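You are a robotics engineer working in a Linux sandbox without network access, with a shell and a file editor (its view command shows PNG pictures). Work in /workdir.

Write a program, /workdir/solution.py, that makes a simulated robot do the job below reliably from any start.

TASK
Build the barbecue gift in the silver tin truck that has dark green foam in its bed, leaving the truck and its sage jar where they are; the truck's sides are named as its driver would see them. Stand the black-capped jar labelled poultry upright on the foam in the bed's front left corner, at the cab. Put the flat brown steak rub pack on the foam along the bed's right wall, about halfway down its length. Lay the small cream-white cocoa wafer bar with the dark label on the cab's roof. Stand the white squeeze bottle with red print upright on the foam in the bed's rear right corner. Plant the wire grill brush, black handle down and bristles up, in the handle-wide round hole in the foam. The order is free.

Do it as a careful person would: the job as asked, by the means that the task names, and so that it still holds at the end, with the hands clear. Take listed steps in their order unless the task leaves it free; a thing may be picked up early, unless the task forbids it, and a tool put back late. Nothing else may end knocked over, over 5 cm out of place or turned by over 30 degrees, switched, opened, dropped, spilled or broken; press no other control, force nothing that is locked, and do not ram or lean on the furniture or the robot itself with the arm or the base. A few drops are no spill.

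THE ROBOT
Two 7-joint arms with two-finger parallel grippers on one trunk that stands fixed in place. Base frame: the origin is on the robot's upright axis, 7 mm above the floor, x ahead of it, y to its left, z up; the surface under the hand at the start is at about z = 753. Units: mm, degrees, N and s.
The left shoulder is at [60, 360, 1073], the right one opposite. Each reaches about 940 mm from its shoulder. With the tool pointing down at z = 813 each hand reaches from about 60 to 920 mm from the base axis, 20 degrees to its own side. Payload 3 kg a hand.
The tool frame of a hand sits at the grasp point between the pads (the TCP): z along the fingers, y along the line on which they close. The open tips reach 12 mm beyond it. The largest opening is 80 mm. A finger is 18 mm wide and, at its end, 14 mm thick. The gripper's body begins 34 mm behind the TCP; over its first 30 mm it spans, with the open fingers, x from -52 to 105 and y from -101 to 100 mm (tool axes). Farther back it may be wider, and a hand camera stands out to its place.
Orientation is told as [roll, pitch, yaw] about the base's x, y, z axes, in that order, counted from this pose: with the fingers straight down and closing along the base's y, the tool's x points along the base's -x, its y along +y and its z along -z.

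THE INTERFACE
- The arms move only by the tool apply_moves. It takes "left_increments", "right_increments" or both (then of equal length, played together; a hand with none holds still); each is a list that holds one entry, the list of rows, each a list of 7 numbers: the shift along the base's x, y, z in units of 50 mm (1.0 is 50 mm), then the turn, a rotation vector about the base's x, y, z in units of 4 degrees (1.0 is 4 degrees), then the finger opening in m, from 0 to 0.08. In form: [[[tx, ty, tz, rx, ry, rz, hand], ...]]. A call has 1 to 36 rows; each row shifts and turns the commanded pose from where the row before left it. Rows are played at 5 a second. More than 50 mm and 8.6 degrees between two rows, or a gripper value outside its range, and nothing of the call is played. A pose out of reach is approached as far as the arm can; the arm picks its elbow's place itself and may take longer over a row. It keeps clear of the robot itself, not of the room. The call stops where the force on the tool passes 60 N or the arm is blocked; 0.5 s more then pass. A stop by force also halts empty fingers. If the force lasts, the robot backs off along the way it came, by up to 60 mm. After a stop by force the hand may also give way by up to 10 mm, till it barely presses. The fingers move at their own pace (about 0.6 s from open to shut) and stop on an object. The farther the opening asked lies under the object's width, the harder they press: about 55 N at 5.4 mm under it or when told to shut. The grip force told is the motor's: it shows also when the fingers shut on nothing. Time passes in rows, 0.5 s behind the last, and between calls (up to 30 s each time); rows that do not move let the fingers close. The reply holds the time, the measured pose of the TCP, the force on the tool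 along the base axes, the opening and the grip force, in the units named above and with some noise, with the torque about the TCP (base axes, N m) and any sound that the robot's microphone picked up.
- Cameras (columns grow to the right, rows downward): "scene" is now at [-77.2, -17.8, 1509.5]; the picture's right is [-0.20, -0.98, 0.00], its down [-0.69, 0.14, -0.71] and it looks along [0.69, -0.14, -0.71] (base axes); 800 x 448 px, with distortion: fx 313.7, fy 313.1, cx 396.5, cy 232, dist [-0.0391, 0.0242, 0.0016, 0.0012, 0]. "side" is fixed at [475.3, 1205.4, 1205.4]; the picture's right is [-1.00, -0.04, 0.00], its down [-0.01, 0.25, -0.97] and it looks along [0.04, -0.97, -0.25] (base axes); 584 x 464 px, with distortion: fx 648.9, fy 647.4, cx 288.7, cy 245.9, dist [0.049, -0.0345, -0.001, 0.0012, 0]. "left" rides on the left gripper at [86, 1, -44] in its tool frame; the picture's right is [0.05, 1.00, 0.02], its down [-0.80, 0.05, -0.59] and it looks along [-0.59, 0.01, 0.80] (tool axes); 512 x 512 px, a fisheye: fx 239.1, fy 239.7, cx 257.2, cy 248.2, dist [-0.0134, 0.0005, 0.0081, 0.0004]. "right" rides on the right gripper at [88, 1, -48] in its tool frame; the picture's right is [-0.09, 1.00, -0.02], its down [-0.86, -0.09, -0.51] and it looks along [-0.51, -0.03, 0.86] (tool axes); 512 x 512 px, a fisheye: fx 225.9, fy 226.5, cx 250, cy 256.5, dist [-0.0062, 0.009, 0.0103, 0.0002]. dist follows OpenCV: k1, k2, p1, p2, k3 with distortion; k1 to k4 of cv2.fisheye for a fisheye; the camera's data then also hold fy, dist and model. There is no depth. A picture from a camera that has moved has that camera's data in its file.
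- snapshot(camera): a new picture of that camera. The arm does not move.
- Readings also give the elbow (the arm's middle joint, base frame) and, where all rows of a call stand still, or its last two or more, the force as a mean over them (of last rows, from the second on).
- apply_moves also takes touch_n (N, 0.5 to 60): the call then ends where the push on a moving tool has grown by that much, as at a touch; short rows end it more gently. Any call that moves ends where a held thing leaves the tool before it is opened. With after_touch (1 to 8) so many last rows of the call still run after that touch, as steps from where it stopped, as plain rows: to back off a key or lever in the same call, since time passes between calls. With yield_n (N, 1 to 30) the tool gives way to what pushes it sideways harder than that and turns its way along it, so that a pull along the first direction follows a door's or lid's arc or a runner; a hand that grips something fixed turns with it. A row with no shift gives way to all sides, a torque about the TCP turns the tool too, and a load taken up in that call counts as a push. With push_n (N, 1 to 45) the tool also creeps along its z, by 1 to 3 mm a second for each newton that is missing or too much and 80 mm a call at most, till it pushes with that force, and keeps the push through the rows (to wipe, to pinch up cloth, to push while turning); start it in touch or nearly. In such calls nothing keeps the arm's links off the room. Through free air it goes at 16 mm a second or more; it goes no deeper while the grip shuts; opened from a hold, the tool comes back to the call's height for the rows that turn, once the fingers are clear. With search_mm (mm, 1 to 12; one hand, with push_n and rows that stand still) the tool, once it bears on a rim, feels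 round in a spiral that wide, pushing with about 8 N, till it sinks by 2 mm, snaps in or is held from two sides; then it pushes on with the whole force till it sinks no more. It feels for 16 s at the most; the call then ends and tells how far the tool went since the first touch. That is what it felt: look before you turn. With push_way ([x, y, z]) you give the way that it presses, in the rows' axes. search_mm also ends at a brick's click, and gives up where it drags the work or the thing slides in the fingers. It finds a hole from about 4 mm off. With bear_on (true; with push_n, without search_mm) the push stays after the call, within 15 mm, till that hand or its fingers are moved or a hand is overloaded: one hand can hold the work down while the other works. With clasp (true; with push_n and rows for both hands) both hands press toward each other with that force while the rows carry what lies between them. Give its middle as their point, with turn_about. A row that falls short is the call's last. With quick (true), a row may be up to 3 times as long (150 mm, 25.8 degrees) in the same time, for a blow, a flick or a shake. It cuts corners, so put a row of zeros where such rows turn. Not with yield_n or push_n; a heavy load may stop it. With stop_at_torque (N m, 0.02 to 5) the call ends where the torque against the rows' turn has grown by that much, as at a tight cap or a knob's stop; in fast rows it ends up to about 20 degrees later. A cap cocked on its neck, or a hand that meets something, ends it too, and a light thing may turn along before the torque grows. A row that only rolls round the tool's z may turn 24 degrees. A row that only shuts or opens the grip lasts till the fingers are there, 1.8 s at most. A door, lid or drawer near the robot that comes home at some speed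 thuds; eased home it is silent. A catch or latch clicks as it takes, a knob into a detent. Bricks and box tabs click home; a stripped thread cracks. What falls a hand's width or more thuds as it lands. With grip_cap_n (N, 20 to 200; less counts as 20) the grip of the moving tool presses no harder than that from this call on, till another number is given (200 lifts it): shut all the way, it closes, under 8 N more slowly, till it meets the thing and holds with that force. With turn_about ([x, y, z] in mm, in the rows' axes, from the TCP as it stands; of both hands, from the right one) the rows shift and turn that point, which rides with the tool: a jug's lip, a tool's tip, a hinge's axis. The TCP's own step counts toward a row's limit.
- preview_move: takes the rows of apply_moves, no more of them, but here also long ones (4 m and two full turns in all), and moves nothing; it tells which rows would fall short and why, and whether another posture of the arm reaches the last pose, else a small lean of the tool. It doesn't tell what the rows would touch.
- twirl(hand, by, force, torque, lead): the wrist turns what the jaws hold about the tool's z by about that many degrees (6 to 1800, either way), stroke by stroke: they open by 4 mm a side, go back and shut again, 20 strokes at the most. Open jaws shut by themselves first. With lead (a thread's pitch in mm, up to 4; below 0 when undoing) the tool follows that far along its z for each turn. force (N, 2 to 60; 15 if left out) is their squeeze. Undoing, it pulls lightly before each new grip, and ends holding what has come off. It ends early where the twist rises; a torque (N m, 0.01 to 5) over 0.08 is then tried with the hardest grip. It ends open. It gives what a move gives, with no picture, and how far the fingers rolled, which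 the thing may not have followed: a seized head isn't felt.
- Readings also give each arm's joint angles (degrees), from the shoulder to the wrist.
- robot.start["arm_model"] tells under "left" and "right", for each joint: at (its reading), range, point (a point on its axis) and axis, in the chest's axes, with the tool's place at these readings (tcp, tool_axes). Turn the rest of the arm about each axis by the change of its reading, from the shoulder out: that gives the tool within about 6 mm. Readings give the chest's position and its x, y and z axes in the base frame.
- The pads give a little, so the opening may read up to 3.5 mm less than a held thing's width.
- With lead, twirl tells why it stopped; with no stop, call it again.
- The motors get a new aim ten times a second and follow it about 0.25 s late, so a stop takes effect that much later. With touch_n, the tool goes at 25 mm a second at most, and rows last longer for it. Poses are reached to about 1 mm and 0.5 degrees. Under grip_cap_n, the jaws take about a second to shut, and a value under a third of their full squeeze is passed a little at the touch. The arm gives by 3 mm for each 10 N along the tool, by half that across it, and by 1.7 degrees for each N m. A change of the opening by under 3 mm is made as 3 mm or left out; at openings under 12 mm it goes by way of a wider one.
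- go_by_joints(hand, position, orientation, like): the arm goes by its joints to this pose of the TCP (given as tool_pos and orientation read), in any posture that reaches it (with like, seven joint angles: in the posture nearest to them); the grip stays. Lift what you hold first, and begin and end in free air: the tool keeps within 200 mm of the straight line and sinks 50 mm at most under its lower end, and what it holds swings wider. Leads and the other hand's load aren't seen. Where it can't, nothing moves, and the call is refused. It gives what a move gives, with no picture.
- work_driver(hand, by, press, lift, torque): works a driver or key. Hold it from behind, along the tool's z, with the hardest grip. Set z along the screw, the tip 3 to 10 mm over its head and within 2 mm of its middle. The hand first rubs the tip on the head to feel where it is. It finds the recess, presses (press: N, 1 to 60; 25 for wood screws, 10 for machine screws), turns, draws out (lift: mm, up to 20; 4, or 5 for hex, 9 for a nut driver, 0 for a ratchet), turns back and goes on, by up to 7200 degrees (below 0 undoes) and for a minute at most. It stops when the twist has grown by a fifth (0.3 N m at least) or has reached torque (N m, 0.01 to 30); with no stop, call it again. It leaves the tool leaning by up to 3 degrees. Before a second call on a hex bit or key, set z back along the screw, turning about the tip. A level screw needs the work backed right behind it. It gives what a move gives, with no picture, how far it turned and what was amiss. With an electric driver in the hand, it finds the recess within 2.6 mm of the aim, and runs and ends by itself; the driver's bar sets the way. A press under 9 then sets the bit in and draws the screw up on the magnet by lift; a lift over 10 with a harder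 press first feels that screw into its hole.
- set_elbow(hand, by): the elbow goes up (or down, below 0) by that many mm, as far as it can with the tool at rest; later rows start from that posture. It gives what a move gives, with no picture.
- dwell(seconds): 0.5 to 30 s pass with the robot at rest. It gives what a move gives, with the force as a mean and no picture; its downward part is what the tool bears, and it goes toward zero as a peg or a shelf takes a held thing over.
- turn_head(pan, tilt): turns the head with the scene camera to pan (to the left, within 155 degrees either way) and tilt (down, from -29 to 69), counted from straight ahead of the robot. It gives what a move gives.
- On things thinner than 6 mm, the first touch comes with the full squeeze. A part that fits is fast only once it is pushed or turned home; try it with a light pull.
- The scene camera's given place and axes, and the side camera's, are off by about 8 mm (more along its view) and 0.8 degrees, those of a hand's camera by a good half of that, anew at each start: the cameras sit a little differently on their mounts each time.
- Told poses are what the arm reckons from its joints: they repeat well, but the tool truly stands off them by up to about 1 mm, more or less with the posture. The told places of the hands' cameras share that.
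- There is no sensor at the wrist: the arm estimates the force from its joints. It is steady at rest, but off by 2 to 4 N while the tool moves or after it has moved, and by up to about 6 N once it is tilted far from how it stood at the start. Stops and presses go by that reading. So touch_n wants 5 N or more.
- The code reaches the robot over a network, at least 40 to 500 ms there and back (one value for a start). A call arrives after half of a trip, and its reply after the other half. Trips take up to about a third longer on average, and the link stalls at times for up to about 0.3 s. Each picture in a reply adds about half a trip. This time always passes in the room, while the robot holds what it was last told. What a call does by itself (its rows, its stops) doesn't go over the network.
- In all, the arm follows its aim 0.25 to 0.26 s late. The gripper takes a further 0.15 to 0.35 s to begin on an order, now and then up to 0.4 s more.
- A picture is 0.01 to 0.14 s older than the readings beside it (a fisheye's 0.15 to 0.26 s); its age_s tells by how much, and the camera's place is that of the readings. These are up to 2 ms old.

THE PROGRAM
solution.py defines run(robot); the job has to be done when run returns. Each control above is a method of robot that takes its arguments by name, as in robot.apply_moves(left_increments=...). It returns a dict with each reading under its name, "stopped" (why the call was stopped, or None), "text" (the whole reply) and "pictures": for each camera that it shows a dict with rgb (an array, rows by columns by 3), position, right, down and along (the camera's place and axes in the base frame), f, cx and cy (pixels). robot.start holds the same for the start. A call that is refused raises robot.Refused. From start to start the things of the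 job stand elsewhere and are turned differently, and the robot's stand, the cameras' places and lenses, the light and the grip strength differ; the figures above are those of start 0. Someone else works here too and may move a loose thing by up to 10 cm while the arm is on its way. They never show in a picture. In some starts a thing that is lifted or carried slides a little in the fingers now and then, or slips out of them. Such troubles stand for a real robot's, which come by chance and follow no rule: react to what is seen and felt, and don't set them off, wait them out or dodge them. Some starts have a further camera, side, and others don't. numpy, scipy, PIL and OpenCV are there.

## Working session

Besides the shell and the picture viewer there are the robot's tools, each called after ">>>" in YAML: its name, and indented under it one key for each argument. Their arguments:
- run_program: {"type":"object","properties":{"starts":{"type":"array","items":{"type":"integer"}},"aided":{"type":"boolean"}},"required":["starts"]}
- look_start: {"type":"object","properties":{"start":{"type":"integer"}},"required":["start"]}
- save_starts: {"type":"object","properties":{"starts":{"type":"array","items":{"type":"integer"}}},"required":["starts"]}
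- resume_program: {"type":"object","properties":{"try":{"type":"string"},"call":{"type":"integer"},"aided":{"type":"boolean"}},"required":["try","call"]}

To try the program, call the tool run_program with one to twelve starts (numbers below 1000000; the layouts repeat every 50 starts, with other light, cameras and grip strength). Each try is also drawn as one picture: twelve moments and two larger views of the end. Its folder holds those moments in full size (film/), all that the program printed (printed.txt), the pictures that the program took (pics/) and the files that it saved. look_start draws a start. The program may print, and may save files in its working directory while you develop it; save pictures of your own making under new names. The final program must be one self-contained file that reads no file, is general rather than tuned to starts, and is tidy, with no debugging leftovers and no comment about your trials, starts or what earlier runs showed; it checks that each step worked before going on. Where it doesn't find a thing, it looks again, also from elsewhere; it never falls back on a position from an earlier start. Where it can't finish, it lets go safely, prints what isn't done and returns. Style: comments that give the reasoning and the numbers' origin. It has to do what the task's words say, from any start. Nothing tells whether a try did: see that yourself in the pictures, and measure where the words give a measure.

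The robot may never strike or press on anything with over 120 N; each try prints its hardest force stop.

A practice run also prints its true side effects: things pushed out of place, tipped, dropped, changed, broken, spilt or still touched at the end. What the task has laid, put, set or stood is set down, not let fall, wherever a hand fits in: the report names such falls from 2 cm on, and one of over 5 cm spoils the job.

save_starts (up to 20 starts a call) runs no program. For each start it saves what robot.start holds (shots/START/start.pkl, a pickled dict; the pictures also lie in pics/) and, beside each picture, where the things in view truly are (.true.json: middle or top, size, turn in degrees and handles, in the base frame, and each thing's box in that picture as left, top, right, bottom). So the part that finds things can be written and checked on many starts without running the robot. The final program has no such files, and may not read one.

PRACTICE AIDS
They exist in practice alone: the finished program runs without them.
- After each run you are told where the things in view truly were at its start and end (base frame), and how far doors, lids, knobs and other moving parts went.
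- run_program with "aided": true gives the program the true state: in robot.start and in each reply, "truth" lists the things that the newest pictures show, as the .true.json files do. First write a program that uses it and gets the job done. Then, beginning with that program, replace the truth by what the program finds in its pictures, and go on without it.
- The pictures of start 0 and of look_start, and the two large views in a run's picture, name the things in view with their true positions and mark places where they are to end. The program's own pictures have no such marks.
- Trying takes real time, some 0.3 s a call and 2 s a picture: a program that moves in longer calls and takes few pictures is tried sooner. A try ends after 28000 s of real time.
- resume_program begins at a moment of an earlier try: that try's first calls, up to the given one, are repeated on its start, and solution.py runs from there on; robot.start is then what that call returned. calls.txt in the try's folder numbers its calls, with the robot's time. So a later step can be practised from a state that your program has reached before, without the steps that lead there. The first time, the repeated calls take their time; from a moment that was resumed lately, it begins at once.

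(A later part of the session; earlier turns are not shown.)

```bash
cd /workdir; cat > base.py <<'E'
import numpy as np, cv2, pickle
from scipy.spatial.transform import Rotation as Rot
R0=np.diag([-1.,1.,-1.])
def rz(a): return Rot.from_euler('z',a,degrees=True).as_matrix()
def ry(a): return Rot.from_euler('y',a,degrees=True).as_matrix()
def tool(az,tilt,roll=0): return rz(az)@ry(-tilt)@rz(roll)@R0
def rpy(R): return Rot.from_matrix(R@R0).as_euler('xyz',degrees=True)
class Bot:
    def __init__(s,robot): s.r=robot; s.last=robot.start
    def pose(s,h): return np.array(s.last[h+'_tool_pos'],float),Rot.from_euler('xyz',s.last[h+'_orientation'],degrees=True).as_matrix()@R0
    def move(s,h,p,R=None,op=0.08,step=40,deg=7,hold=0,**kw):
        p0,Ra=s.pose(h); R=Ra if R is None else R
        d=np.array(p,float)-p0; w=Rot.from_matrix(R@Ra.T).as_rotvec(degrees=True)
        n=max(1,int(np.ceil(max(np.linalg.norm(d)/step,np.linalg.norm(w)/deg))))
        rows=[list(map(float,[*(d/n/50),*(w/n/4),op]))]*n+[[0,0,0,0,0,0,op]]*hold
        for i in range(0,len(rows),36):
            s.last=s.r.apply_moves(**{h+'_increments':[rows[i:i+36]]},**kw)
            if s.last['stopped']: break
        p1,Rb=s.pose(h)
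        print('move',h,np.round(p),'err',(p1-p).round(1),np.round(Rot.from_matrix(R@Rb.T).magnitude()*57.3,1),s.last[h+'_joint angles'],s.last[h+'_wrist_force'],s.last[h+'_opening'],s.last['stopped'],s.last['t'])
        return s.last
    def go(s,h,p,R,like=None):
        kw={} if like is None else {'like':[float(x) for x in like]}
        try: s.last=s.r.go_by_joints(hand=h,position=[float(x) for x in p],orientation=[float(x) for x in rpy(R)],**kw)
        except s.r.Refused as e: print('refused',e); return
        p1,Rb=s.pose(h)
        print('go',h,np.round(p),'err',(p1-p).round(1),np.round(Rot.from_matrix(R@Rb.T).magnitude()*57.3,1),s.last[h+'_joint angles'],s.last['stopped'],s.last['t'])
E
cat base.py > solution.py; cat >> solution.py <<'E'
def run(robot):
    b=Bot(robot)
    tr=robot.start['truth']
    print(type(tr), tr if not isinstance(tr,list) else tr[:2])
    T={t['name']:t for t in (tr if isinstance(tr,list) else tr['things'])}
    H=np.array(T['round foam hole']['top']); H[2]-=17
    az=np.degrees(np.arctan2(H[1]-360,H[0]-60)); u=rz(az)[:,0]
    r=b.move('right',[450,-450,1100])
    print(r['text']); print(r.keys(), r['pictures'].keys())
    r=b.move('left',H-u*100+[0,0,270],tool(az,0))
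    r=robot.snapshot(camera='left'); print(r['text']); print(r.keys(), r['pictures'].keys())
    r=b.move('left',H-u*100+[0,0,300],tool(az,0,-90))
    r=b.move('left',H-u*100+[0,0,300],tool(az,10,-179))
    r=b.move('left',H-u*20+[0,0,260],tool(az,40,-180))
    r=b.move('left',H-u*0+[0,0,190],tool(az,40,-180))
    r=b.move('left',H+u*40+[0,0,180],tool(az,45,-180))
    r=b.move('left',H+u*65+[0,0,170],tool(az,45,-180))
    r=b.move('left',H+u*80+[0,0,170],tool(az,45,-180))
    r=b.move('left',H-u*30+[0,0,200],tool(az,60,-180))
    r=b.move('left',H-u*30+[0,0,220],tool(az,75,-180))
    r=b.move('left',H-u*30+[0,0,250],tool(az,90,-180))
    print(robot.preview_move(left_increments=[[[4,0,0,0,0,0,0.08]]]))
    r=robot.turn_head(pan=0,tilt=50); print(r['text'], r['pictures'].keys())
E
```

```text
(no output)
```

>>> run_program:
  starts: [0]
  aided: true

```text
start 0: the program ran to its end; ended at 21 s after 15 calls; force stops 0; side effects: none; picture: runs/002_start0/film.png
truly, at the start (base frame, mm): poultry jar middle [681.0, 149.0, 800.0], turned -71.0 degrees; truck bed's front left corner top [848.0, 88.0, 796.0], turned 61.0 degrees; steak rub pack middle [596.0, -102.0, 801.0], turned -66.0 degrees; truck bed's right side top [894.0, 28.0, 801.0], turned 61.0 degrees; cocoa candy bar middle [405.0, 205.0, 759.0], turned -144.0 degrees; gift truck roof top [896.0, 118.0, 874.0], turned 61.0 degrees; squeeze bottle middle [691.0, -151.0, 838.0], turned 126.0 degrees; truck bed's rear right corner top [840.0, -39.0, 798.0], turned 61.0 degrees; grill brush middle [441.0, 19.0, 766.0], turned -84.0 degrees; round foam hole top [832.0, 54.0, 770.0], turned 61.0 degrees; nozzle tip cap middle [691.0, -151.0, 962.0], turned 126.0 degrees;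 cap tether middle [672.0, -145.0, 938.0]; nozzle cap middle [691.0, -151.0, 939.0], turned 126.0 degrees; jar cap middle [681.0, 149.0, 841.0], turned -71.0 degrees; jar cap middle [686.0, -349.0, 841.0], turned -93.0 degrees; garlic jar middle [686.0, -349.0, 800.0], turned -93.0 degrees
truly, at the end (base frame, mm): poultry jar middle [681.0, 149.0, 800.0], turned -71.0 degrees; truck bed's front left corner top [848.0, 88.0, 796.0], turned 61.0 degrees; steak rub pack middle [596.0, -102.0, 801.0], turned -66.0 degrees; truck bed's right side top [894.0, 28.0, 801.0], turned 61.0 degrees; cocoa candy bar middle [405.0, 205.0, 759.0], turned -144.0 degrees; gift truck roof top [896.0, 118.0, 874.0], turned 61.0 degrees; squeeze bottle middle [691.0, -151.0, 838.0], turned 126.0 degrees; truck bed's rear right corner top [840.0, -39.0, 798.0], turned 61.0 degrees; grill brush middle [441.0, 19.0, 766.0], turned -84.0 degrees; round foam hole top [832.0, 54.0, 770.0], turned 61.0 degrees; jar cap middle [790.0, -18.0, 889.0], turned -121.0 degrees; paper shred tuft middle [809.0, 76.0, 823.0]; sage jar middle [790.0, -18.0, 848.0], turned -121.0 degrees; paper shred tuft middle [771.0, -6.0, 820.0]; floral foam block middle [844.0, 21.0, 785.0], turned 61.0 degrees; jar cap middle [681.0, 149.0, 841.0], turned -71.0 degrees
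{'name': "truck bed's right side", 'top': [894.0, 28.0, 801.0], 'size': [106.0, 28.0], 'yaw': 61.0}, {'name': 'cocoa candy bar', 'centre': [405.0, 205.0, 759.0], 'size': [85.0, 28.0, 13.0], 'yaw': -144.0, 'tilt': 0, 'foot_top_z': [753.0, 766.0]}, {'name': 'gift truck roof', 'top': [896.0, 118.0, 874.0], 'size': [50.0, 110.0], 'yaw': 61.0}, {'name': 'squeeze bottle', 'centre': [691.0, -151.0, 838.0], 'size': [53.0, 53.0, 171.0], 'yaw': 126.0, 'tilt': 0, 'foot_top_z': [753.0, 924.0]}, {'name': "truck bed's rear right corner", 'top': [840.0, -39.0, 798.0], 'size': [58.0, 58.0], 'yaw': 61.0}, {'name': 'grill brush', 'centre': [441.0, 19.0, 766.0], 'size': [108.0, 28.0, 349.0], 'yaw': -84.0, 'tilt': 91, 'foot_top_z': [750.0, 782.0]}, {'name': 'round foam hole', 'top': [832.0, 54.0, 770.0], 'size': [26.0, 26.0], 'yaw': 61.0}, {'name': 'jar cap', 'centre': [790.0, -18.0, 889.0], 'size': [44.0, 44.0, 20.0], 'yaw': -121.0, 'tilt': 0, 'foot_top_z': [879.0, 900.0]}, {'name': 'paper shred tuft', 'centre': [809.0, 76.0, 823.0], 'corners': [[822.0, 102.0, 824.0], [822.0, 102.0, 824.0], [793.0, 58.0, 825.0], [802.0, 53.0, 822.0]], 'top_z': 832.0}, {'name': 'sage jar', 'centre': [790.0, -18.0, 848.0], 'size': [42.0, 42.0, 94.0], 'yaw': -121.0, 'tilt': 0, 'foot_top_z': [801.0, 895.0]}, {'name': 'paper shred tuft', 'centre': [771.0, -6.0, 820.0], 'corners': [[787.0, 14.0, 817.0], [779.0, 15.0, 822.0], [756.0, -29.0, 821.0], [756.0, -29.0, 821.0]], 'top_z': 832.0}, {'name': 'floral foam block', 'centre': [844.0, 21.0, 785.0], 'size': [168.0, 110.0, 31.0], 'yaw': 61.0, 'tilt': 0, 'foot_top_z': [770.0, 801.0]}, {'name': 'jar cap', 'centre': [681.0, 149.0, 841.0], 'size': [44.0, 44.0, 20.0], 'yaw': -71.0, 'tilt': 0, 'foot_top_z': [831.0, 852.0]}], 'pictures': {}}
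t: 21.1
left_tool_pos: [806.4, 64.3, 965.7]
left_orientation: [-0.4, 67.8, 158.3]
left_wrist_force: [2.2, 3.4, -6.0]
left_torque: [-0.57, -0.29, -0.2]
left_opening: 80.1
left_grasp_force: 0.1
left_joint angles: [22.3, 47.1, -0.7, 97.4, 0.4, -32.3, -179.8]
left_elbow: [327.2, 252.0, 1226.9]
right_tool_pos: [450.3, -450.2, 1100.1]
right_orientation: [-0.1, 0.0, 0.1]
right_wrist_force: [-0.9, 0.1, -0.2]
right_torque: [0.13, -0.12, -0.01]
right_opening: 80.1
right_grasp_force: 0.1
right_joint angles: [-1.9, -27.6, -10.0, 141.7, -5.1, 65.6, -8.7]
right_elbow: [-14.9, -371.6, 1391.2]
chest position: [-0.0, -0.1, 1073.0]
chest axes: [[1.0, 0.0, 0.0], [0.0, 1.0, 0.0], [0.0, 0.0, 1.0]]
head pan, tilt: [0.0, 50.1] dict_keys([])
```

```bash
cd /workdir; ls runs runs/002_start0 runs/002_start0/pics; cut -c1-330 runs/002_start0/printed.txt | grep -v -E '^(left_|right_|chest|head|t:)' | head -40; cat runs/002_start0/calls.txt | cut -c1-150
```

```text
runs:
002_start0

runs/002_start0:
calls.txt
film
film.png
pics
printed.txt
solution.py

runs/002_start0/pics:
000_left.json
000_left.png
000_right.json
000_right.png
000_scene.json
000_scene.png
000_side.json
000_side.png
003_left.json
003_left.png
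<class 'list'> [{'name': 'poultry jar', 'centre': [681.0, 149.0, 800.0], 'size': [42.0, 42.0, 94.0], 'yaw': -71.0, 'tilt': 0, 'foot_top_z': [753.0, 847.0]}, {'name': "truck bed's front left corner", 'top': [848.0, 88.0, 796.0], 'size': [48.0, 48.0], 'yaw': 61.0}]
move right [ 450 -450 1100] err [ 0.3 -0.5 -0.4] 0.1 [-1.9, -27.7, -10.1, 141.9, -5.0, 65.5, -8.9] [0.1, 0.3, 0.1] 80.1 None 2.0
right joints allow a turn about the tool's z of: [190.0, -250.0]
dict_keys(['stopped', 'text', 't', 'left_tool_pos', 'left_orientation', 'left_wrist_force', 'left_torque', 'left_opening', 'left_grasp_force', 'left_joint angles', 'left_elbow', 'right_tool_pos', 'right_orientation', 'right_wrist_force', 'right_torque', 'right_opening', 'right_grasp_force', 'right_joint angles', 'right_elbow', "
move left [ 739.   91. 1023.] err [-0.2 -0.1  1.4] 0.2 [14.6, 36.6, 10.2, 72.8, -6.5, 71.4, 3.1] [0.3, -1.5, 1.1] 80.1 None 3.9
taken
dict_keys(['stopped', 'text', 'taken', 'truth', 'pictures']) dict_keys(['left'])
move left [ 739.   91. 1053.] err [ 0.1  0.6 -1.3] 0.2 [5.4, 37.6, 24.0, 69.8, -14.7, 75.6, -83.1] [0.9, -1.3, 0.4] 80.1 None 7.2
move left [ 739.   91. 1053.] err [0.2 0.5 0. ] 0.2 [-7.8, 33.7, 38.5, 83.6, -24.0, 60.5, -166.3] [0.3, -0.4, -1.0] 80.1 None 10.3
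move left [ 813.   61. 1013.] err [-0.   0.1  0.7] 0.2 [-2.6, 40.4, 28.0, 87.9, -40.9, 18.4, -153.6] [0.2, 0.5, -3.2] 80.1 None 11.9
move left [832.  54. 943.] err [-0.7 -0.4 -1.1] 0.2 [2.2, 49.6, 22.6, 81.3, -44.7, 14.9, -150.7] [0.7, 1.3, -4.0] 80.1 None 13.0
move left [869.  39. 933.] err [ 0.1 -0.5  0.7] 0.2 [5.3, 58.5, 21.1, 68.6, -45.3, 12.8, -151.7] [0.9, 1.1, -4.2] 80.1 None 14.1
move left [892.  30. 923.] err [ 0.2  0.4 -0.2] 0.2 [6.7, 66.4, 23.7, 56.7, -43.0, 17.3, -157.3] [1.1, 1.1, -3.2] 80.1 None 15.0
move left [906.  25. 923.] err [-0.3 -0.3  0.7] 0.4 [8.7, 71.6, 25.3, 47.0, -41.0, 21.4, -161.0] [2.0, 0.9, -4.1] 80.1 None 15.8
move left [804.  65. 953.] err [ 0.4 -0.3 -0.5] 0.3 [42.6, 51.9, -37.7, 91.8, -40.5, -27.8, -119.6] [1.6, 2.6, -4.7] 80.1 None 17.6
move left [804.  65. 973.] err [ 1.3  0.  -8.1] 7.2 [22.2, 47.1, -0.7, 97.6, 0.5, -32.5, -179.9] [2.3, 2.9, -5.4] 80.1 None 19.1
move left [ 804.   65. 1003.] err [  2.4  -0.7 -37.5] 22.3 [22.3, 47.1, -0.7, 97.4, 0.4, -32.3, -179.8] [2.2, 3.3, -6.0] 80.1 None 19.8
{'stopped': None, 'text': 'left hand would fall short: row 1 (row 1: the arm is stretched; short by 58.0 mm and 0.0 degrees; no clear posture reaches the last pose from here)', 'left hand would fall short': 'row 1 (row 1: the arm is stretched; short by 58.0 mm and 0.0 degrees; no clear posture reaches the last pose from here)', 
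1 2.0 s apply_moves
2 3.9 s apply_moves
3 4.0 s snapshot
4 7.2 s apply_moves
5 10.3 s apply_moves
6 11.9 s apply_moves
7 13.0 s apply_moves
8 14.1 s apply_moves
9 15.0 s apply_moves
10 15.8 s apply_moves
11 17.6 s apply_moves
12 19.1 s apply_moves
13 19.8 s apply_moves
14 19.9 s preview_move
15 21.1 s turn_head
```

View /workdir/runs/002_start0/film.png

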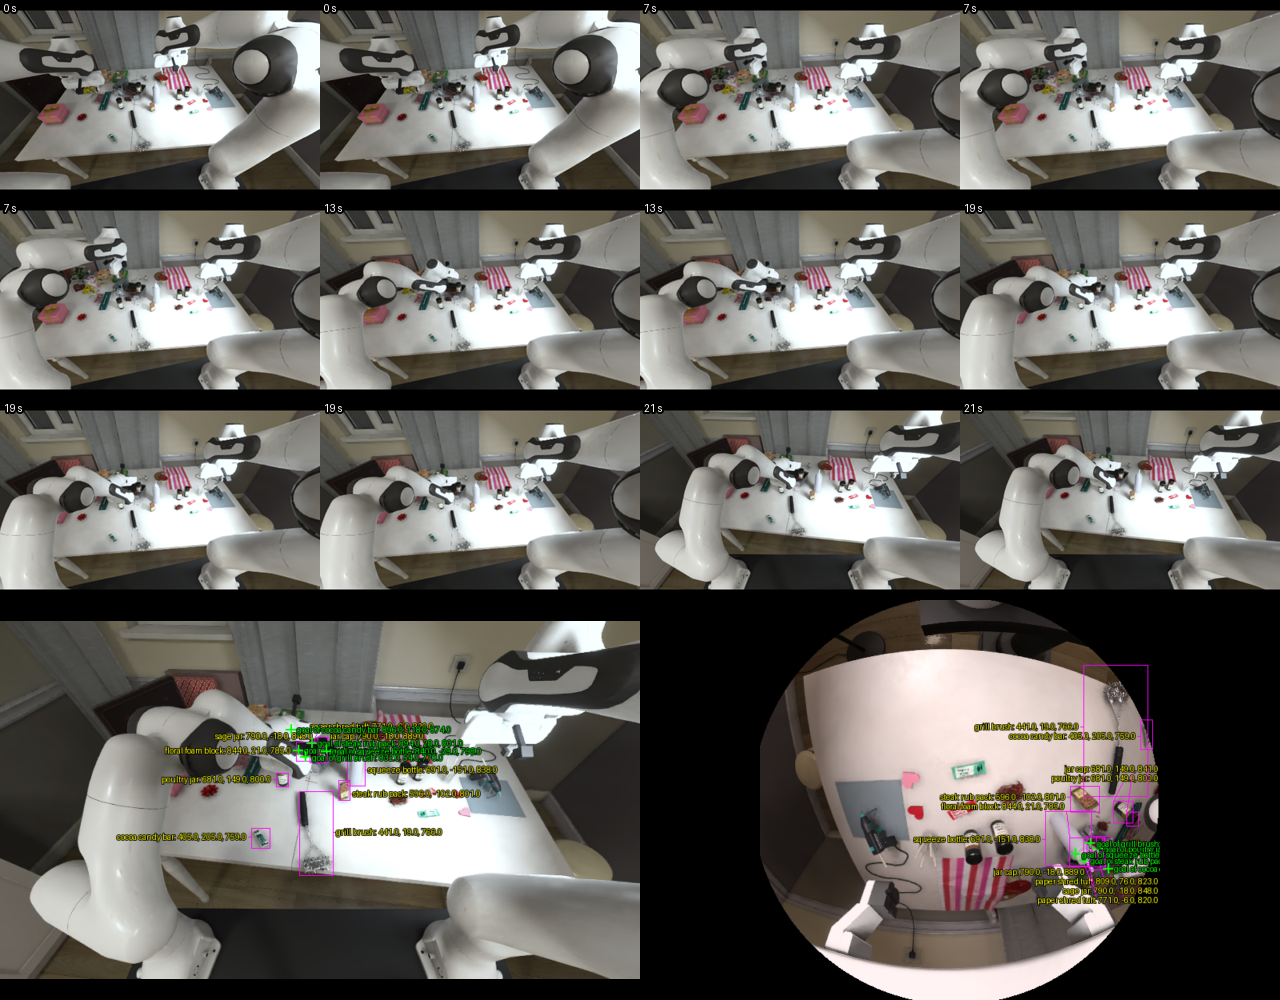

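```bash
cd /workdir; cat base.py > solution.py; cat >> solution.py <<'E'
def run(robot):
    b=Bot(robot)
    T={t['name']:t for t in robot.start['truth']}
    H=np.array(T['round foam hole']['top']); H[2]-=17
    az=np.degrees(np.arctan2(H[1]-360,H[0]-60)); u=rz(az)[:,0]
    S=lambda c='left': robot.snapshot(camera=c)
    b.move('right',[450,-450,1100])
    b.move('left',H-u*100+[0,0,300],tool(az,0,-90))
    b.move('left',H-u*200+[0,0,300],tool(az,30,-179))
    b.move('left',H-u*150+[0,0,200],tool(az,60,-180));S()
    b.move('left',H-u*20+[0,0,260],tool(az,40,-180));S();S('side')
    b.move('left',H-u*10+[0,0,180],tool(az,40,-180));S()
    b.move('left',H+u*65+[0,0,170],tool(az,45,-180));S()
    b.move('left',H-u*100+[0,0,260],tool(az,40,-180))
    J=np.array(T['poultry jar']['centre'])
    b.move('left',J-u*80+[0,0,110],tool(az,45,-180));S()
    B=np.array(T['grill brush']['centre'])
    b.move('left',B+[30,60,220],tool(-30,20,-180));S()
    C=np.array(T['cocoa candy bar']['centre'])
    b.move('left',C+[0,0,50],tool(-20,20,-180));S()
    b.move('left',[450,130,1000],tool(0,0,-180))
    P=np.array(T['steak rub pack']['centre'])
    b.move('right',P+[-90,-40,130],tool(25,20));S('right')
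    b.move('right',P+[-70,-60,70],tool(45,20));S('right')
    b.move('right',[450,-150,1060],tool(45,20))
    b.move('right',[450,-120,1060],tool(90,45));S('right');S('side')
E
```

```text
(no output)
```

>>> run_program:
  starts: [0]
  aided: true

```text
start 0: the program ran to its end; ended at 34 s after 28 calls; force stops 0; side effects: none; picture: runs/003_start0/film.png
truly, at the start (base frame, mm): poultry jar middle [681.0, 149.0, 800.0], turned -71.0 degrees; truck bed's front left corner top [848.0, 88.0, 796.0], turned 61.0 degrees; steak rub pack middle [596.0, -102.0, 801.0], turned -66.0 degrees; truck bed's right side top [894.0, 28.0, 801.0], turned 61.0 degrees; cocoa candy bar middle [405.0, 205.0, 759.0], turned -144.0 degrees; gift truck roof top [896.0, 118.0, 874.0], turned 61.0 degrees; squeeze bottle middle [691.0, -151.0, 838.0], turned 126.0 degrees; truck bed's rear right corner top [840.0, -39.0, 798.0], turned 61.0 degrees; grill brush middle [441.0, 19.0, 766.0], turned -84.0 degrees; round foam hole top [832.0, 54.0, 770.0], turned 61.0 degrees; nozzle tip cap middle [691.0, -151.0, 962.0], turned 126.0 degrees; cap tether middle [672.0, -145.0, 938.0]; nozzle cap middle [691.0, -151.0, 939.0], turned 126.0 degrees; jar cap middle [681.0, 149.0, 841.0], turned -71.0 degrees; jar cap middle [686.0, -349.0, 841.0], turned -93.0 degrees; garlic jar middle [686.0, -349.0, 800.0], turned -93.0 degrees
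truly, at the end (base frame, mm): poultry jar middle [681.0, 149.0, 800.0], turned -71.0 degrees; truck bed's front left corner top [848.0, 88.0, 796.0], turned 61.0 degrees; steak rub pack middle [596.0, -102.0, 801.0], turned -66.0 degrees; truck bed's right side top [894.0, 28.0, 801.0], turned 61.0 degrees; cocoa candy bar middle [405.0, 205.0, 759.0], turned -144.0 degrees; gift truck roof top [896.0, 118.0, 874.0], turned 61.0 degrees; squeeze bottle middle [691.0, -151.0, 838.0], turned 126.0 degrees; truck bed's rear right corner top [840.0, -39.0, 798.0], turned 61.0 degrees; grill brush middle [441.0, 19.0, 766.0], turned -84.0 degrees; round foam hole top [832.0, 54.0, 770.0], turned 61.0 degrees; cap tether middle [672.0, -145.0, 938.0]; nozzle tip cap middle [691.0, -151.0, 962.0], turned 126.0 degrees; nozzle cap middle [691.0, -151.0, 939.0], turned 126.0 degrees; jar cap middle [681.0, 149.0, 841.0], turned -71.0 degrees; paper shred scrap middle [692.0, 30.0, 754.0], its own corners [[700.0, 56.0, 753.0], [681.0, 4.0, 753.0], [684.0, 3.0, 753.0], [702.0, 55.0, 753.0]], 100% lying open; paper shred tuft middle [580.0, -319.0, 763.0]
truly, parts that move: gift truck rear left wheel turns from 0 (shut) to 360 (open) degrees: -0 at the start, -0 to -0 on the way, -0 at the end
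move right [ 450 -450 1100] err [-0.3 -0.6  0.1] 0.2 [-1.9, -27.8, -10.1, 141.9, -5.0, 65.5, -9.0] [0.2, 0.5, -0.1] 80.1 None 2.0
move left [ 739.   91. 1053.] err [ 0.2 -0.3 -0.5] 0.2 [11.2, 36.3, 15.5, 69.9, -9.7, 75.0, -85.4] [-0.1, -1.2, 0.4] 80.1 None 6.0
move left [ 646.  128. 1053.] err [-0.4  1.1  0.5] 0.3 [-7.6, 5.4, 29.0, 126.8, -6.9, 18.6, -174.4] [0.7, 0.9, -1.7] 80.1 None 9.3
move left [693. 109. 953.] err [-0.3 -1.3 -0.8] 0.4 [-44.7, 53.7, 68.6, 115.3, -144.5, 29.0, -78.8] [1.7, 2.9, -4.6] 80.1 None 12.8
move left [ 813.   61. 1013.] err [0.4 0.7 0.6] 0.4 [-23.9, 58.0, 63.0, 84.0, -78.7, 36.3, -139.9] [0.2, 1.0, -3.5] 80.1 None 14.3
move left [823.  58. 933.] err [-0.  -0.7  0.1] 0.4 [-19.4, 64.5, 57.0, 80.2, -86.3, 32.1, -134.9] [0.9, 0.9, -2.7] 80.1 None 15.6
move left [892.  30. 923.] err [ 0.2  0.9 -1.3] 0.4 [-6.4, 78.1, 56.7, 53.2, -82.0, 30.4, -148.3] [0.6, 1.2, -3.5] 80.1 None 16.7
move left [ 739.   91. 1013.] err [-0.2 -0.   0. ] 0.5 [-36.0, 46.8, 65.4, 104.2, -83.6, 29.8, -127.8] [1.7, 0.2, -2.4] 80.1 None 18.5
move left [607. 178. 910.] err [ 0.6 -1.2  0.9] 0.4 [-55.3, 41.3, 66.9, 129.8, -130.4, 20.7, -85.9] [1.8, 1.6, -3.2] 80.1 None 20.1
move left [471.  79. 986.] err [-0.3  0.6  0. ] 0.3 [-71.1, 29.1, 102.9, 144.2, -56.6, 34.1, -135.5] [1.1, 0.4, -1.1] 80.1 None 21.7
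move left [405. 205. 809.] err [ 0.5 -0.7  0.2] 0.5 [-53.3, 27.3, 59.9, 153.8, -116.6, 17.9, -85.6] [-1.2, -1.2, -1.0] 80.1 None 23.7
move left [ 450  130 1000] err [-0.6  0.2 -0.4] 0.6 [-76.7, 31.6, 109.9, 139.9, -35.9, 58.0, -122.4] [-0.1, -0.7, -0.4] 80.1 None 25.8
move right [ 506. -142.  931.] err [-0.6 -0.4 -0.1] 0.1 [17.1, -0.2, 8.8, 150.7, -1.3, 9.7, 2.1] [-0.2, -0.6, 1.9] 80.1 None 28.3
move right [ 526. -162.  871.] err [ 0.6  0.1 -0.3] 0.3 [2.7, 11.9, 23.1, 146.0, 31.3, 4.6, -51.2] [-1.4, 0.5, 0.9] 80.1 None 29.7
move right [ 450 -150 1060] err [-0.5  0.  -0.6] 0.2 [7.0, -27.2, 20.6, 152.1, 25.9, 37.1, -36.3] [-0.4, -0.7, 0.9] 80.1 None 31.6
move right [ 450 -120 1060] err [1.  0.4 0.8] 0.8 [28.4, -19.5, -7.4, 147.6, 56.4, 48.6, -107.6] [-0.1, -0.7, 0.1] 80.1 None 33.7
```

```bash
cd /workdir; ls runs/003_start0/pics/*.png; cat > mont.py <<'E'
import cv2,sys,numpy as np
# mont.py out cols size file[:x0,y0,x1,y1] ...
def mont(ims,cols,size):
    out=[]
    for im in ims:
        s=size/max(im.shape[:2]); im=cv2.resize(im,None,fx=s,fy=s,interpolation=cv2.INTER_CUBIC if s>1 else cv2.INTER_AREA); out.append(im)
    h=max(i.shape[0] for i in out); w=max(i.shape[1] for i in out)
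    M=np.zeros((h*((len(out)+cols-1)//cols),w*cols,3),np.uint8)
    for k,i in enumerate(out): M[k//cols*h:k//cols*h+i.shape[0],k%cols*w:k%cols*w+i.shape[1]]=i
    return M
if __name__=='__main__':
    ims=[]
    for a in sys.argv[4:]:
        f,*c=a.split(':'); im=cv2.imread(f)
        if c: x0,y0,x1,y1=map(int,c[0].split(',')); im=im[y0:y1,x0:x1]
        if len(c)>1: im=(255*(im/255.)**float(c[1])).astype(np.uint8)
        ims.append(im)
    cv2.imwrite(sys.argv[1],mont(ims,int(sys.argv[2]),int(sys.argv[3])))
E
cd runs/003_start0/pics; python3 /workdir/mont.py /workdir/v/a.png 2 720 005_left.png 007_left.png 010_left.png 012_left.png
```

```text
runs/003_start0/pics/000_left.png
runs/003_start0/pics/000_right.png
runs/003_start0/pics/000_scene.png
runs/003_start0/pics/000_side.png
runs/003_start0/pics/007_left.png
runs/003_start0/pics/009_left.png
runs/003_start0/pics/010_side.png
runs/003_start0/pics/012_left.png
runs/003_start0/pics/014_left.png
runs/003_start0/pics/018_left.png
runs/003_start0/pics/020_left.png
runs/003_start0/pics/023_left.png
runs/003_start0/pics/026_right.png
runs/003_start0/pics/029_right.png
runs/003_start0/pics/032_right.png
runs/003_start0/pics/033_side.png[ WARN:0@0.010] global loadsave.cpp:275 findDecoder imread_('005_left.png'): can't open/read file: check file path/integrity
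[ WARN:0@0.020] global loadsave.cpp:275 findDecoder imread_('010_left.png'): can't open/read file: check file path/integrity
Traceback (most recent call last):
  File "/workdir/mont.py", line 18, in <module>
    cv2.imwrite(sys.argv[1],mont(ims,int(sys.argv[2]),int(sys.argv[3])))
                            ~~~~^^^^^^^^^^^^^^^^^^^^^^^^^^^^^^^^^^^^^^^
  File "/workdir/mont.py", line 6, in mont
    s=size/max(im.shape[:2]); im=cv2.resize(im,None,fx=s,fy=s,interpolation=cv2.INTER_CUBIC if s>1 else cv2.INTER_AREA); out.append(im)
               ^^^^^^^^
AttributeError: 'NoneType' object has no attribute 'shape'
```

View /workdir/v/a.png

```text
The path /workdir/v/a.png does not exist. Please provide a valid path.
```

```bash
cd /workdir/runs/003_start0/pics; python3 /workdir/mont.py /workdir/v/a.png 2 720 007_left.png 009_left.png 012_left.png 014_left.png
```

```text
(no output)
```

View /workdir/v/a.png

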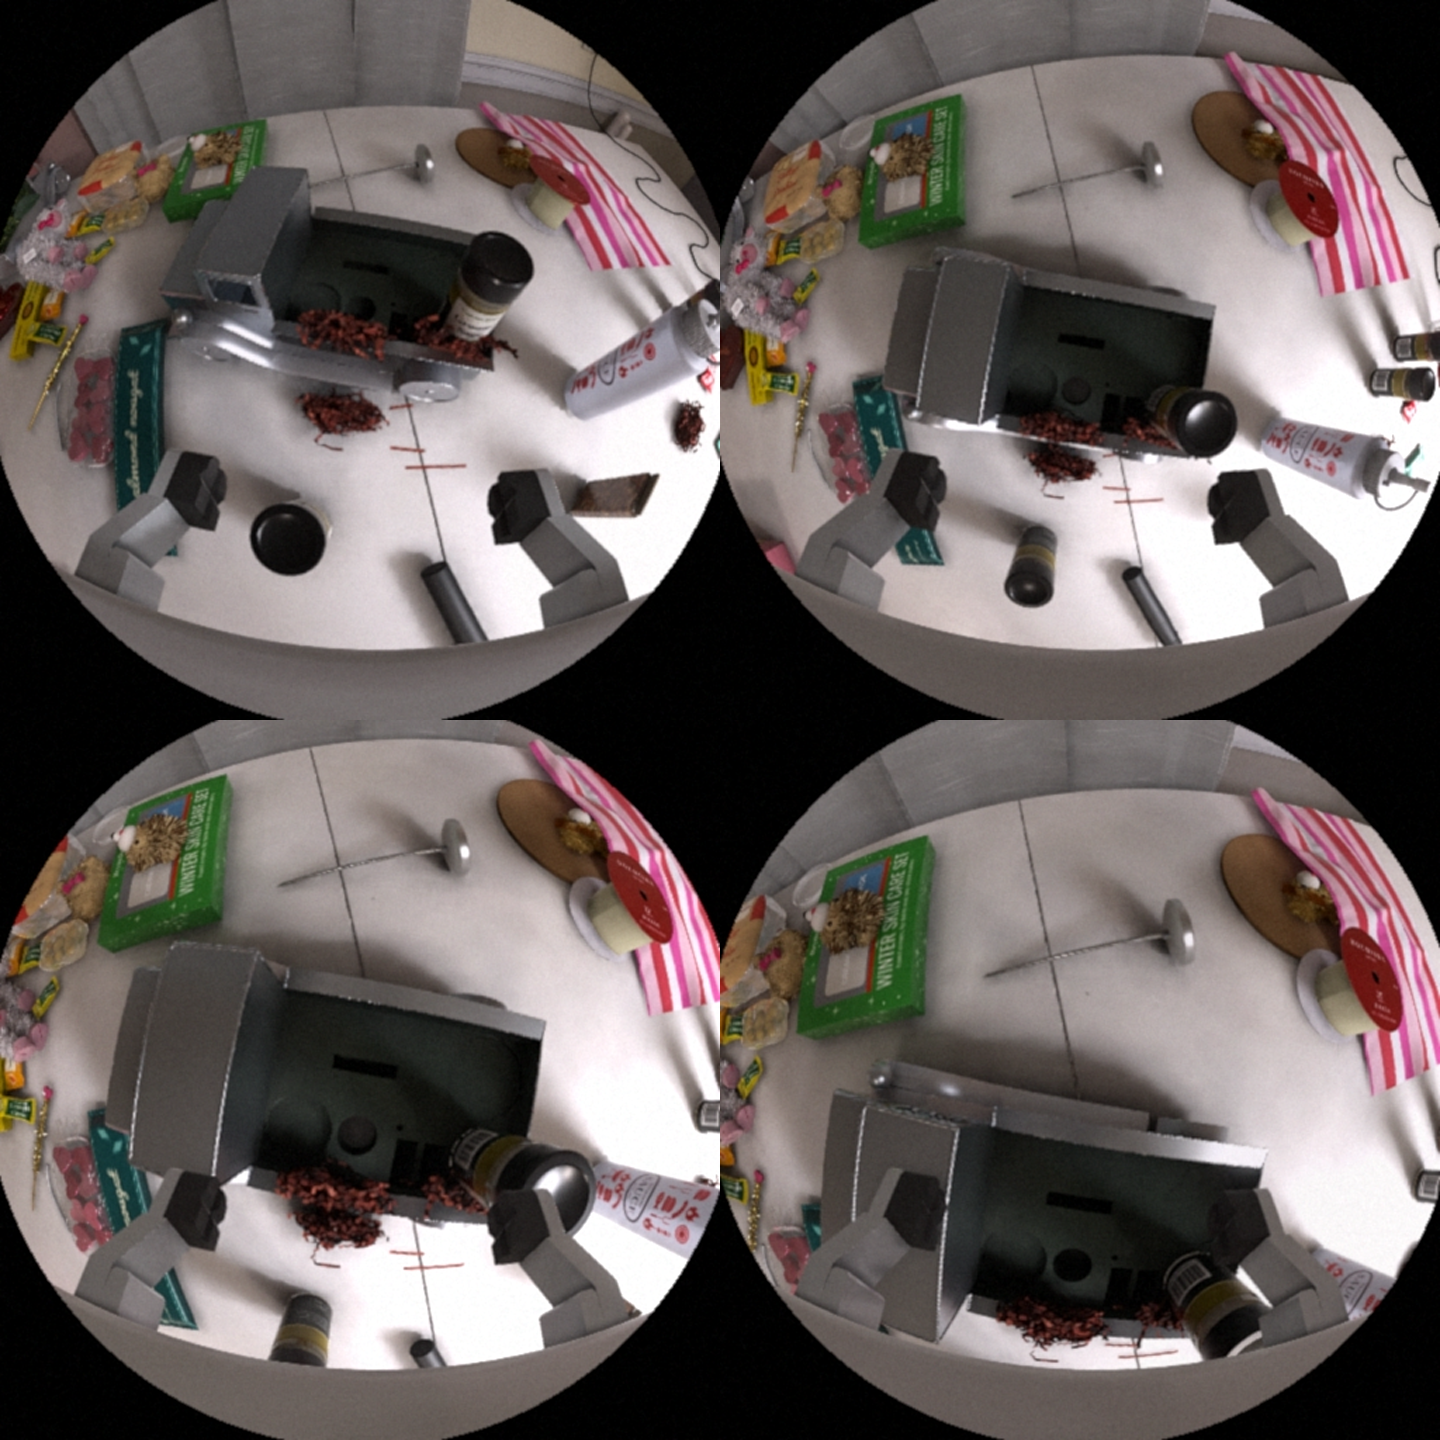

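```bash
cd /workdir/runs/003_start0/pics; python3 /workdir/mont.py /workdir/v/a.png 3 560 018_left.png 020_left.png 023_left.png 029_right.png 032_right.png 010_side.png
cd /workdir; cat > cam.py <<'E'
import json,numpy as np,cv2
def load(f):
    d=json.load(open(f.replace('.png','.json'))); d['rgb']=cv2.imread(f)[:,:,::-1].copy(); return d
def proj(c,P):
    P=np.asarray(P,float); A=np.array([c['right'],c['down'],c['along']]); q=(P-np.array(c['position']))@A.T
    k=c['dist']
    if c['model']=='fisheye':
        r=np.hypot(q[...,0],q[...,1])+1e-9; t=np.arctan2(r,q[...,2]); td=t*(1+k[0]*t**2+k[1]*t**4+k[2]*t**6+k[3]*t**8)
        x,y=q[...,0]/r*td,q[...,1]/r*td
    else:
        a,b=q[...,0]/q[...,2],q[...,1]/q[...,2]; r2=a*a+b*b; g=1+k[0]*r2+k[1]*r2**2+k[4]*r2**3
        x=a*g+2*k[2]*a*b+k[3]*(r2+2*a*a); y=b*g+k[2]*(r2+2*b*b)+2*k[3]*a*b
    return np.stack([c['f']*x+c['cx'],c['fy']*y+c['cy']],-1)
def ortho(c,O,ex,ey,xr,yr,s=3,gam=1,grid=20):
    xs=np.arange(xr[0],xr[1],1/s); ys=np.arange(yr[1],yr[0],-1/s); X,Y=np.meshgrid(xs,ys)
    uv=proj(c,np.array(O)+X[...,None]*np.array(ex)+Y[...,None]*np.array(ey)).astype(np.float32)
    im=cv2.remap(c['rgb'],uv[...,0],uv[...,1],cv2.INTER_CUBIC)[:,:,::-1]; im=(255*(im/255.)**gam).astype(np.uint8).copy()
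    if grid:
        for x in range(int(np.ceil(xr[0]/grid))*grid,xr[1],grid):
            cv2.putText(im,str(x),(int((x-xr[0])*s)-8,12),0,0.35,(0,255,255),1)
            for y in range(int(np.ceil(yr[0]/grid))*grid,yr[1],grid):
                cv2.circle(im,(int((x-xr[0])*s),int((yr[1]-y)*s)),1,(0,255,255),-1)
                cv2.putText(im,str(y),(0,int((yr[1]-y)*s)+4),0,0.35,(0,255,255),1)
    return im
E
python3 -c "
from cam import *
a=np.radians(61);ex=[np.cos(a),np.sin(a),0];ey=[-np.sin(a),np.cos(a),0]
L=lambda n:load(f'runs/003_start0/pics/{n}_left.png')
ims=[ortho(L(n),[832,54,753+z],ex,ey,(-130,150),(-110,60),2.8,g) for n,z,g in [('012',48,.45),('014',48,.45),('012',121,.7),('009',121,.7)]]
cv2.imwrite('v/b.png',np.vstack([np.hstack(ims[:2]),np.hstack(ims[2:])]))
"
```

```text
(no output)
```

View /workdir/v/a.png

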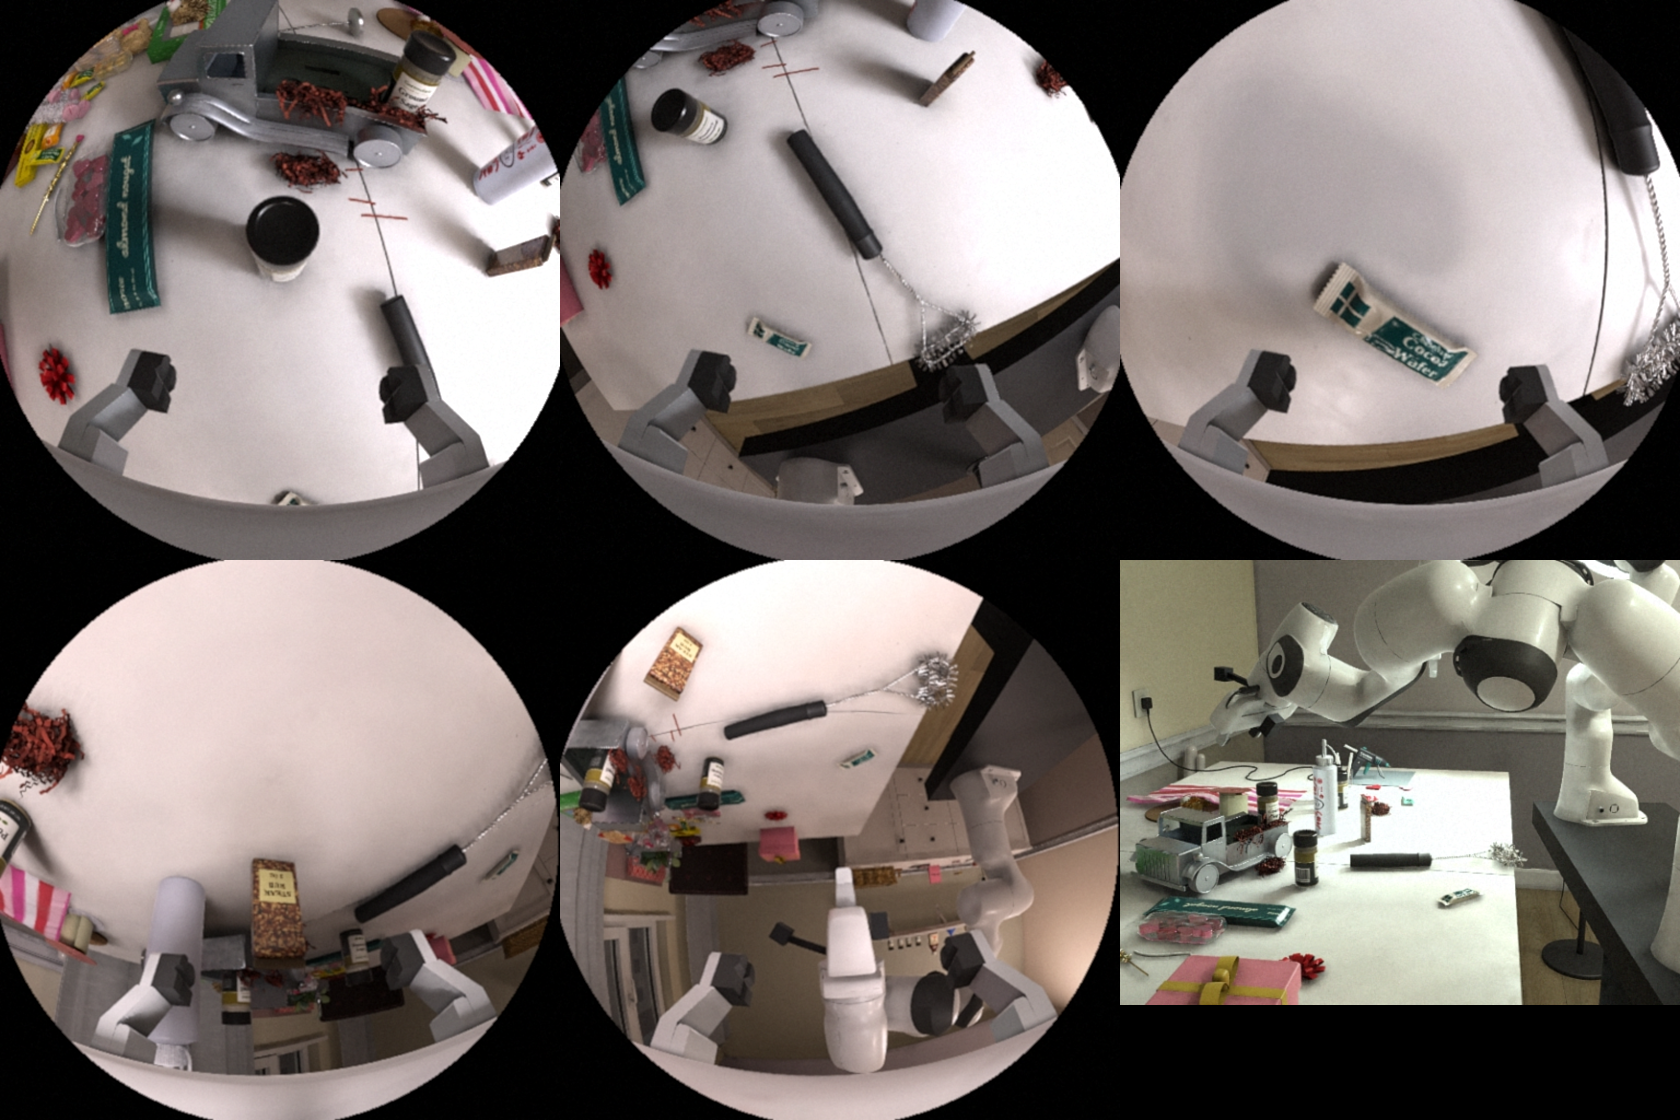

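View /workdir/v/b.png

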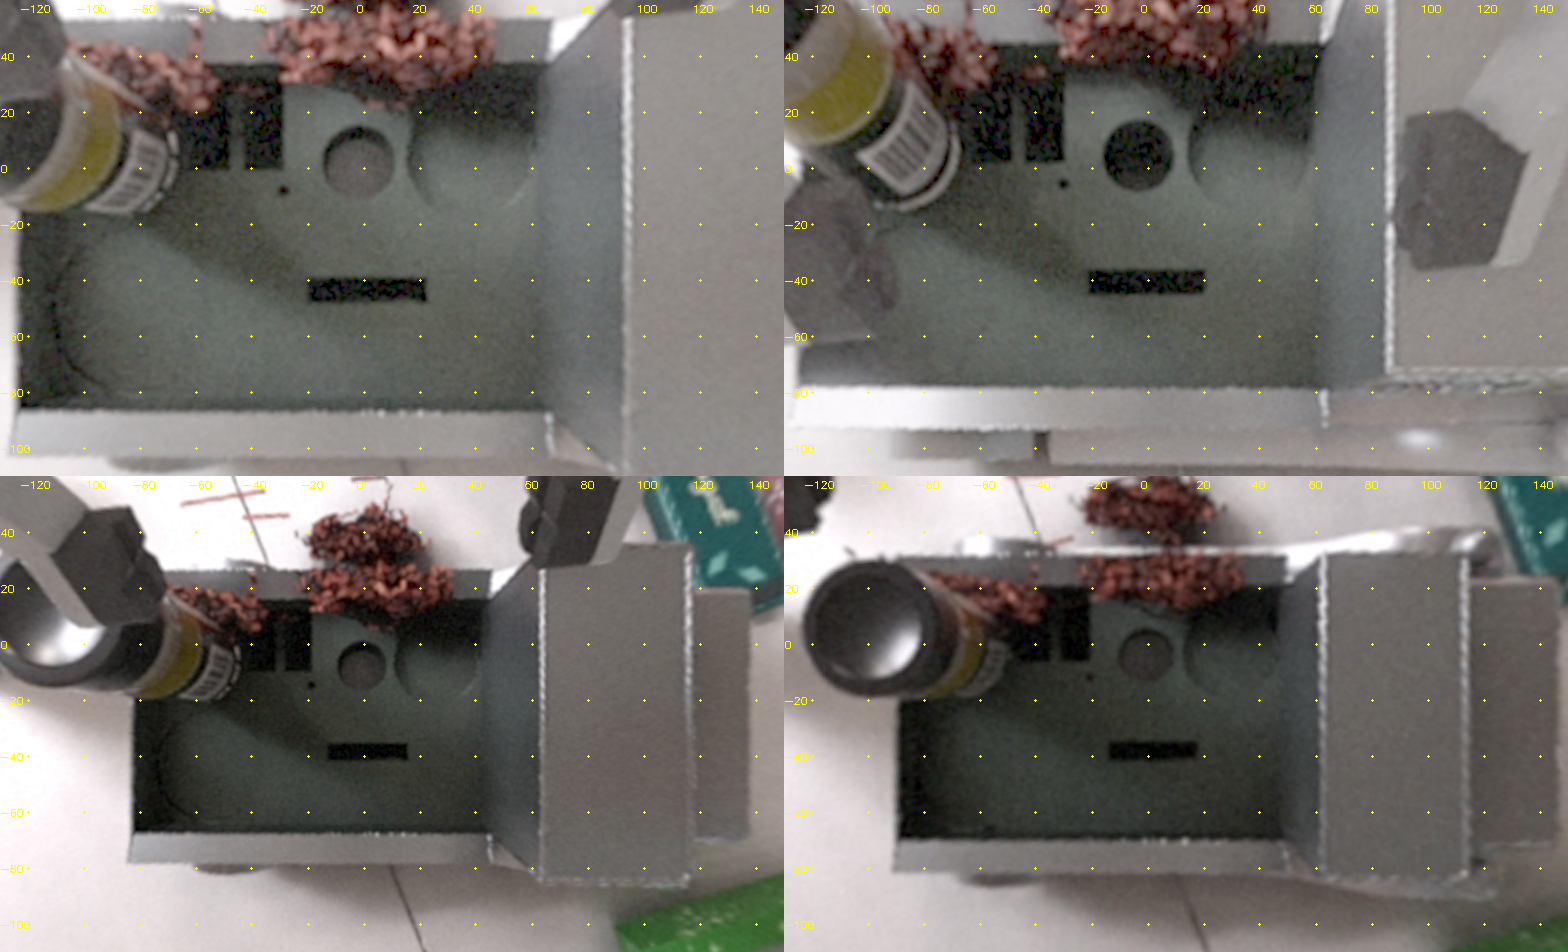

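```bash
cd /workdir; sed -i "s/^        print('move'/        log('move'/; s/^        print('go'/        log('go'/" base.py; cat >> base.py <<'E'
def log(*a):
    with open('log.txt','a') as f: print(*a,file=f)
SH=[]
def snap(b,c,tag=''):
    r=b.r.snapshot(camera=c); pic=r['pictures'][c]
    SH.append(dict(pic=pic,cam=c,tag=tag,left=b.pose('left'),right=b.pose('right'),truth=r.get('truth'),open=(b.last['left_opening'],b.last['right_opening'])))
    pickle.dump(SH,open('shots.pkl','wb'))
E
cat base.py > solution.py; cat >> solution.py <<'E'
def run(robot):
    b=Bot(robot)
    T={t['name']:t for t in robot.start['truth']}
    H=np.array(T['round foam hole']['top']); H[2]-=17
    az=np.degrees(np.arctan2(H[1]-360,H[0]-60)); u=rz(az)[:,0]
    S=lambda c='left',tag='': snap(b,c,tag)
    S();S('right')
    b.move('right',[600,-250,1030],tool(10,0,90));S('right')
    b.move('right',[600,-250,1030],tool(10,25,179));S('right')
    b.move('right',[480,-300,1000],tool(25,35,180));S('right')
    b.move('right',[480,-330,830],tool(0,45,180));S('right','jars')
    b.move('right',[560,-330,830],tool(-10,55,180));S('right','jars')
    b.move('right',[560,-260,830],tool(40,55,180));S('right','bottle')
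    b.move('right',[460,-200,810],tool(35,45,180));S('right','pack')
    b.move('right',[500,-300,1050],tool(20,30,180))
    b.move('left',[640,150,1020],tool(az,0,-90));S()
    b.move('left',[640,150,1020],tool(az,20,-179));S()
    b.move('left',H-u*100+[0,0,220],tool(az,55,-180));S()
    b.move('left',H-u*10+[0,0,190],tool(az,35,-180));S()
    b.move('left',H+u*50+[0,0,190],tool(az,45,-180));S()
    b.move('left',[520,30,860],tool(az,20,-180));S('left','brush')
    b.move('left',[540,30,830],tool(-60,40,-180));S('left','pack edge')
    b.move('left',[540,200,900],tool(az,40,-180))
    b.move('left',[570,190,810],tool(az,45,-180));S('left','jar')
    b.move('left',[600,150,1100],tool(0,0,-180))
    b.move('right',[600,-150,1050],tool(80,70,180));S('right','hand');S('side')
    b.move('left',[600,50,1100],tool(0,0,-90));S('right','hand');S('side')
    b.move('left',[600,50,1100],tool(0,0,-90),op=0.03,hold=4);S('right','hand');S()
    b.move('left',[600,50,1100],tool(0,0,0),op=0.03)
    b.move('left',[600,50,1100],tool(0,0,70),op=0.03);S('right','hand')
    b.move('left',[480,700,1100],tool(0,0,0),op=0.03);S('side','hand')
    b.move('left',[480,700,1100],tool(0,0,90),op=0.03);S('side','hand')
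E
```

```text
(no output)
```

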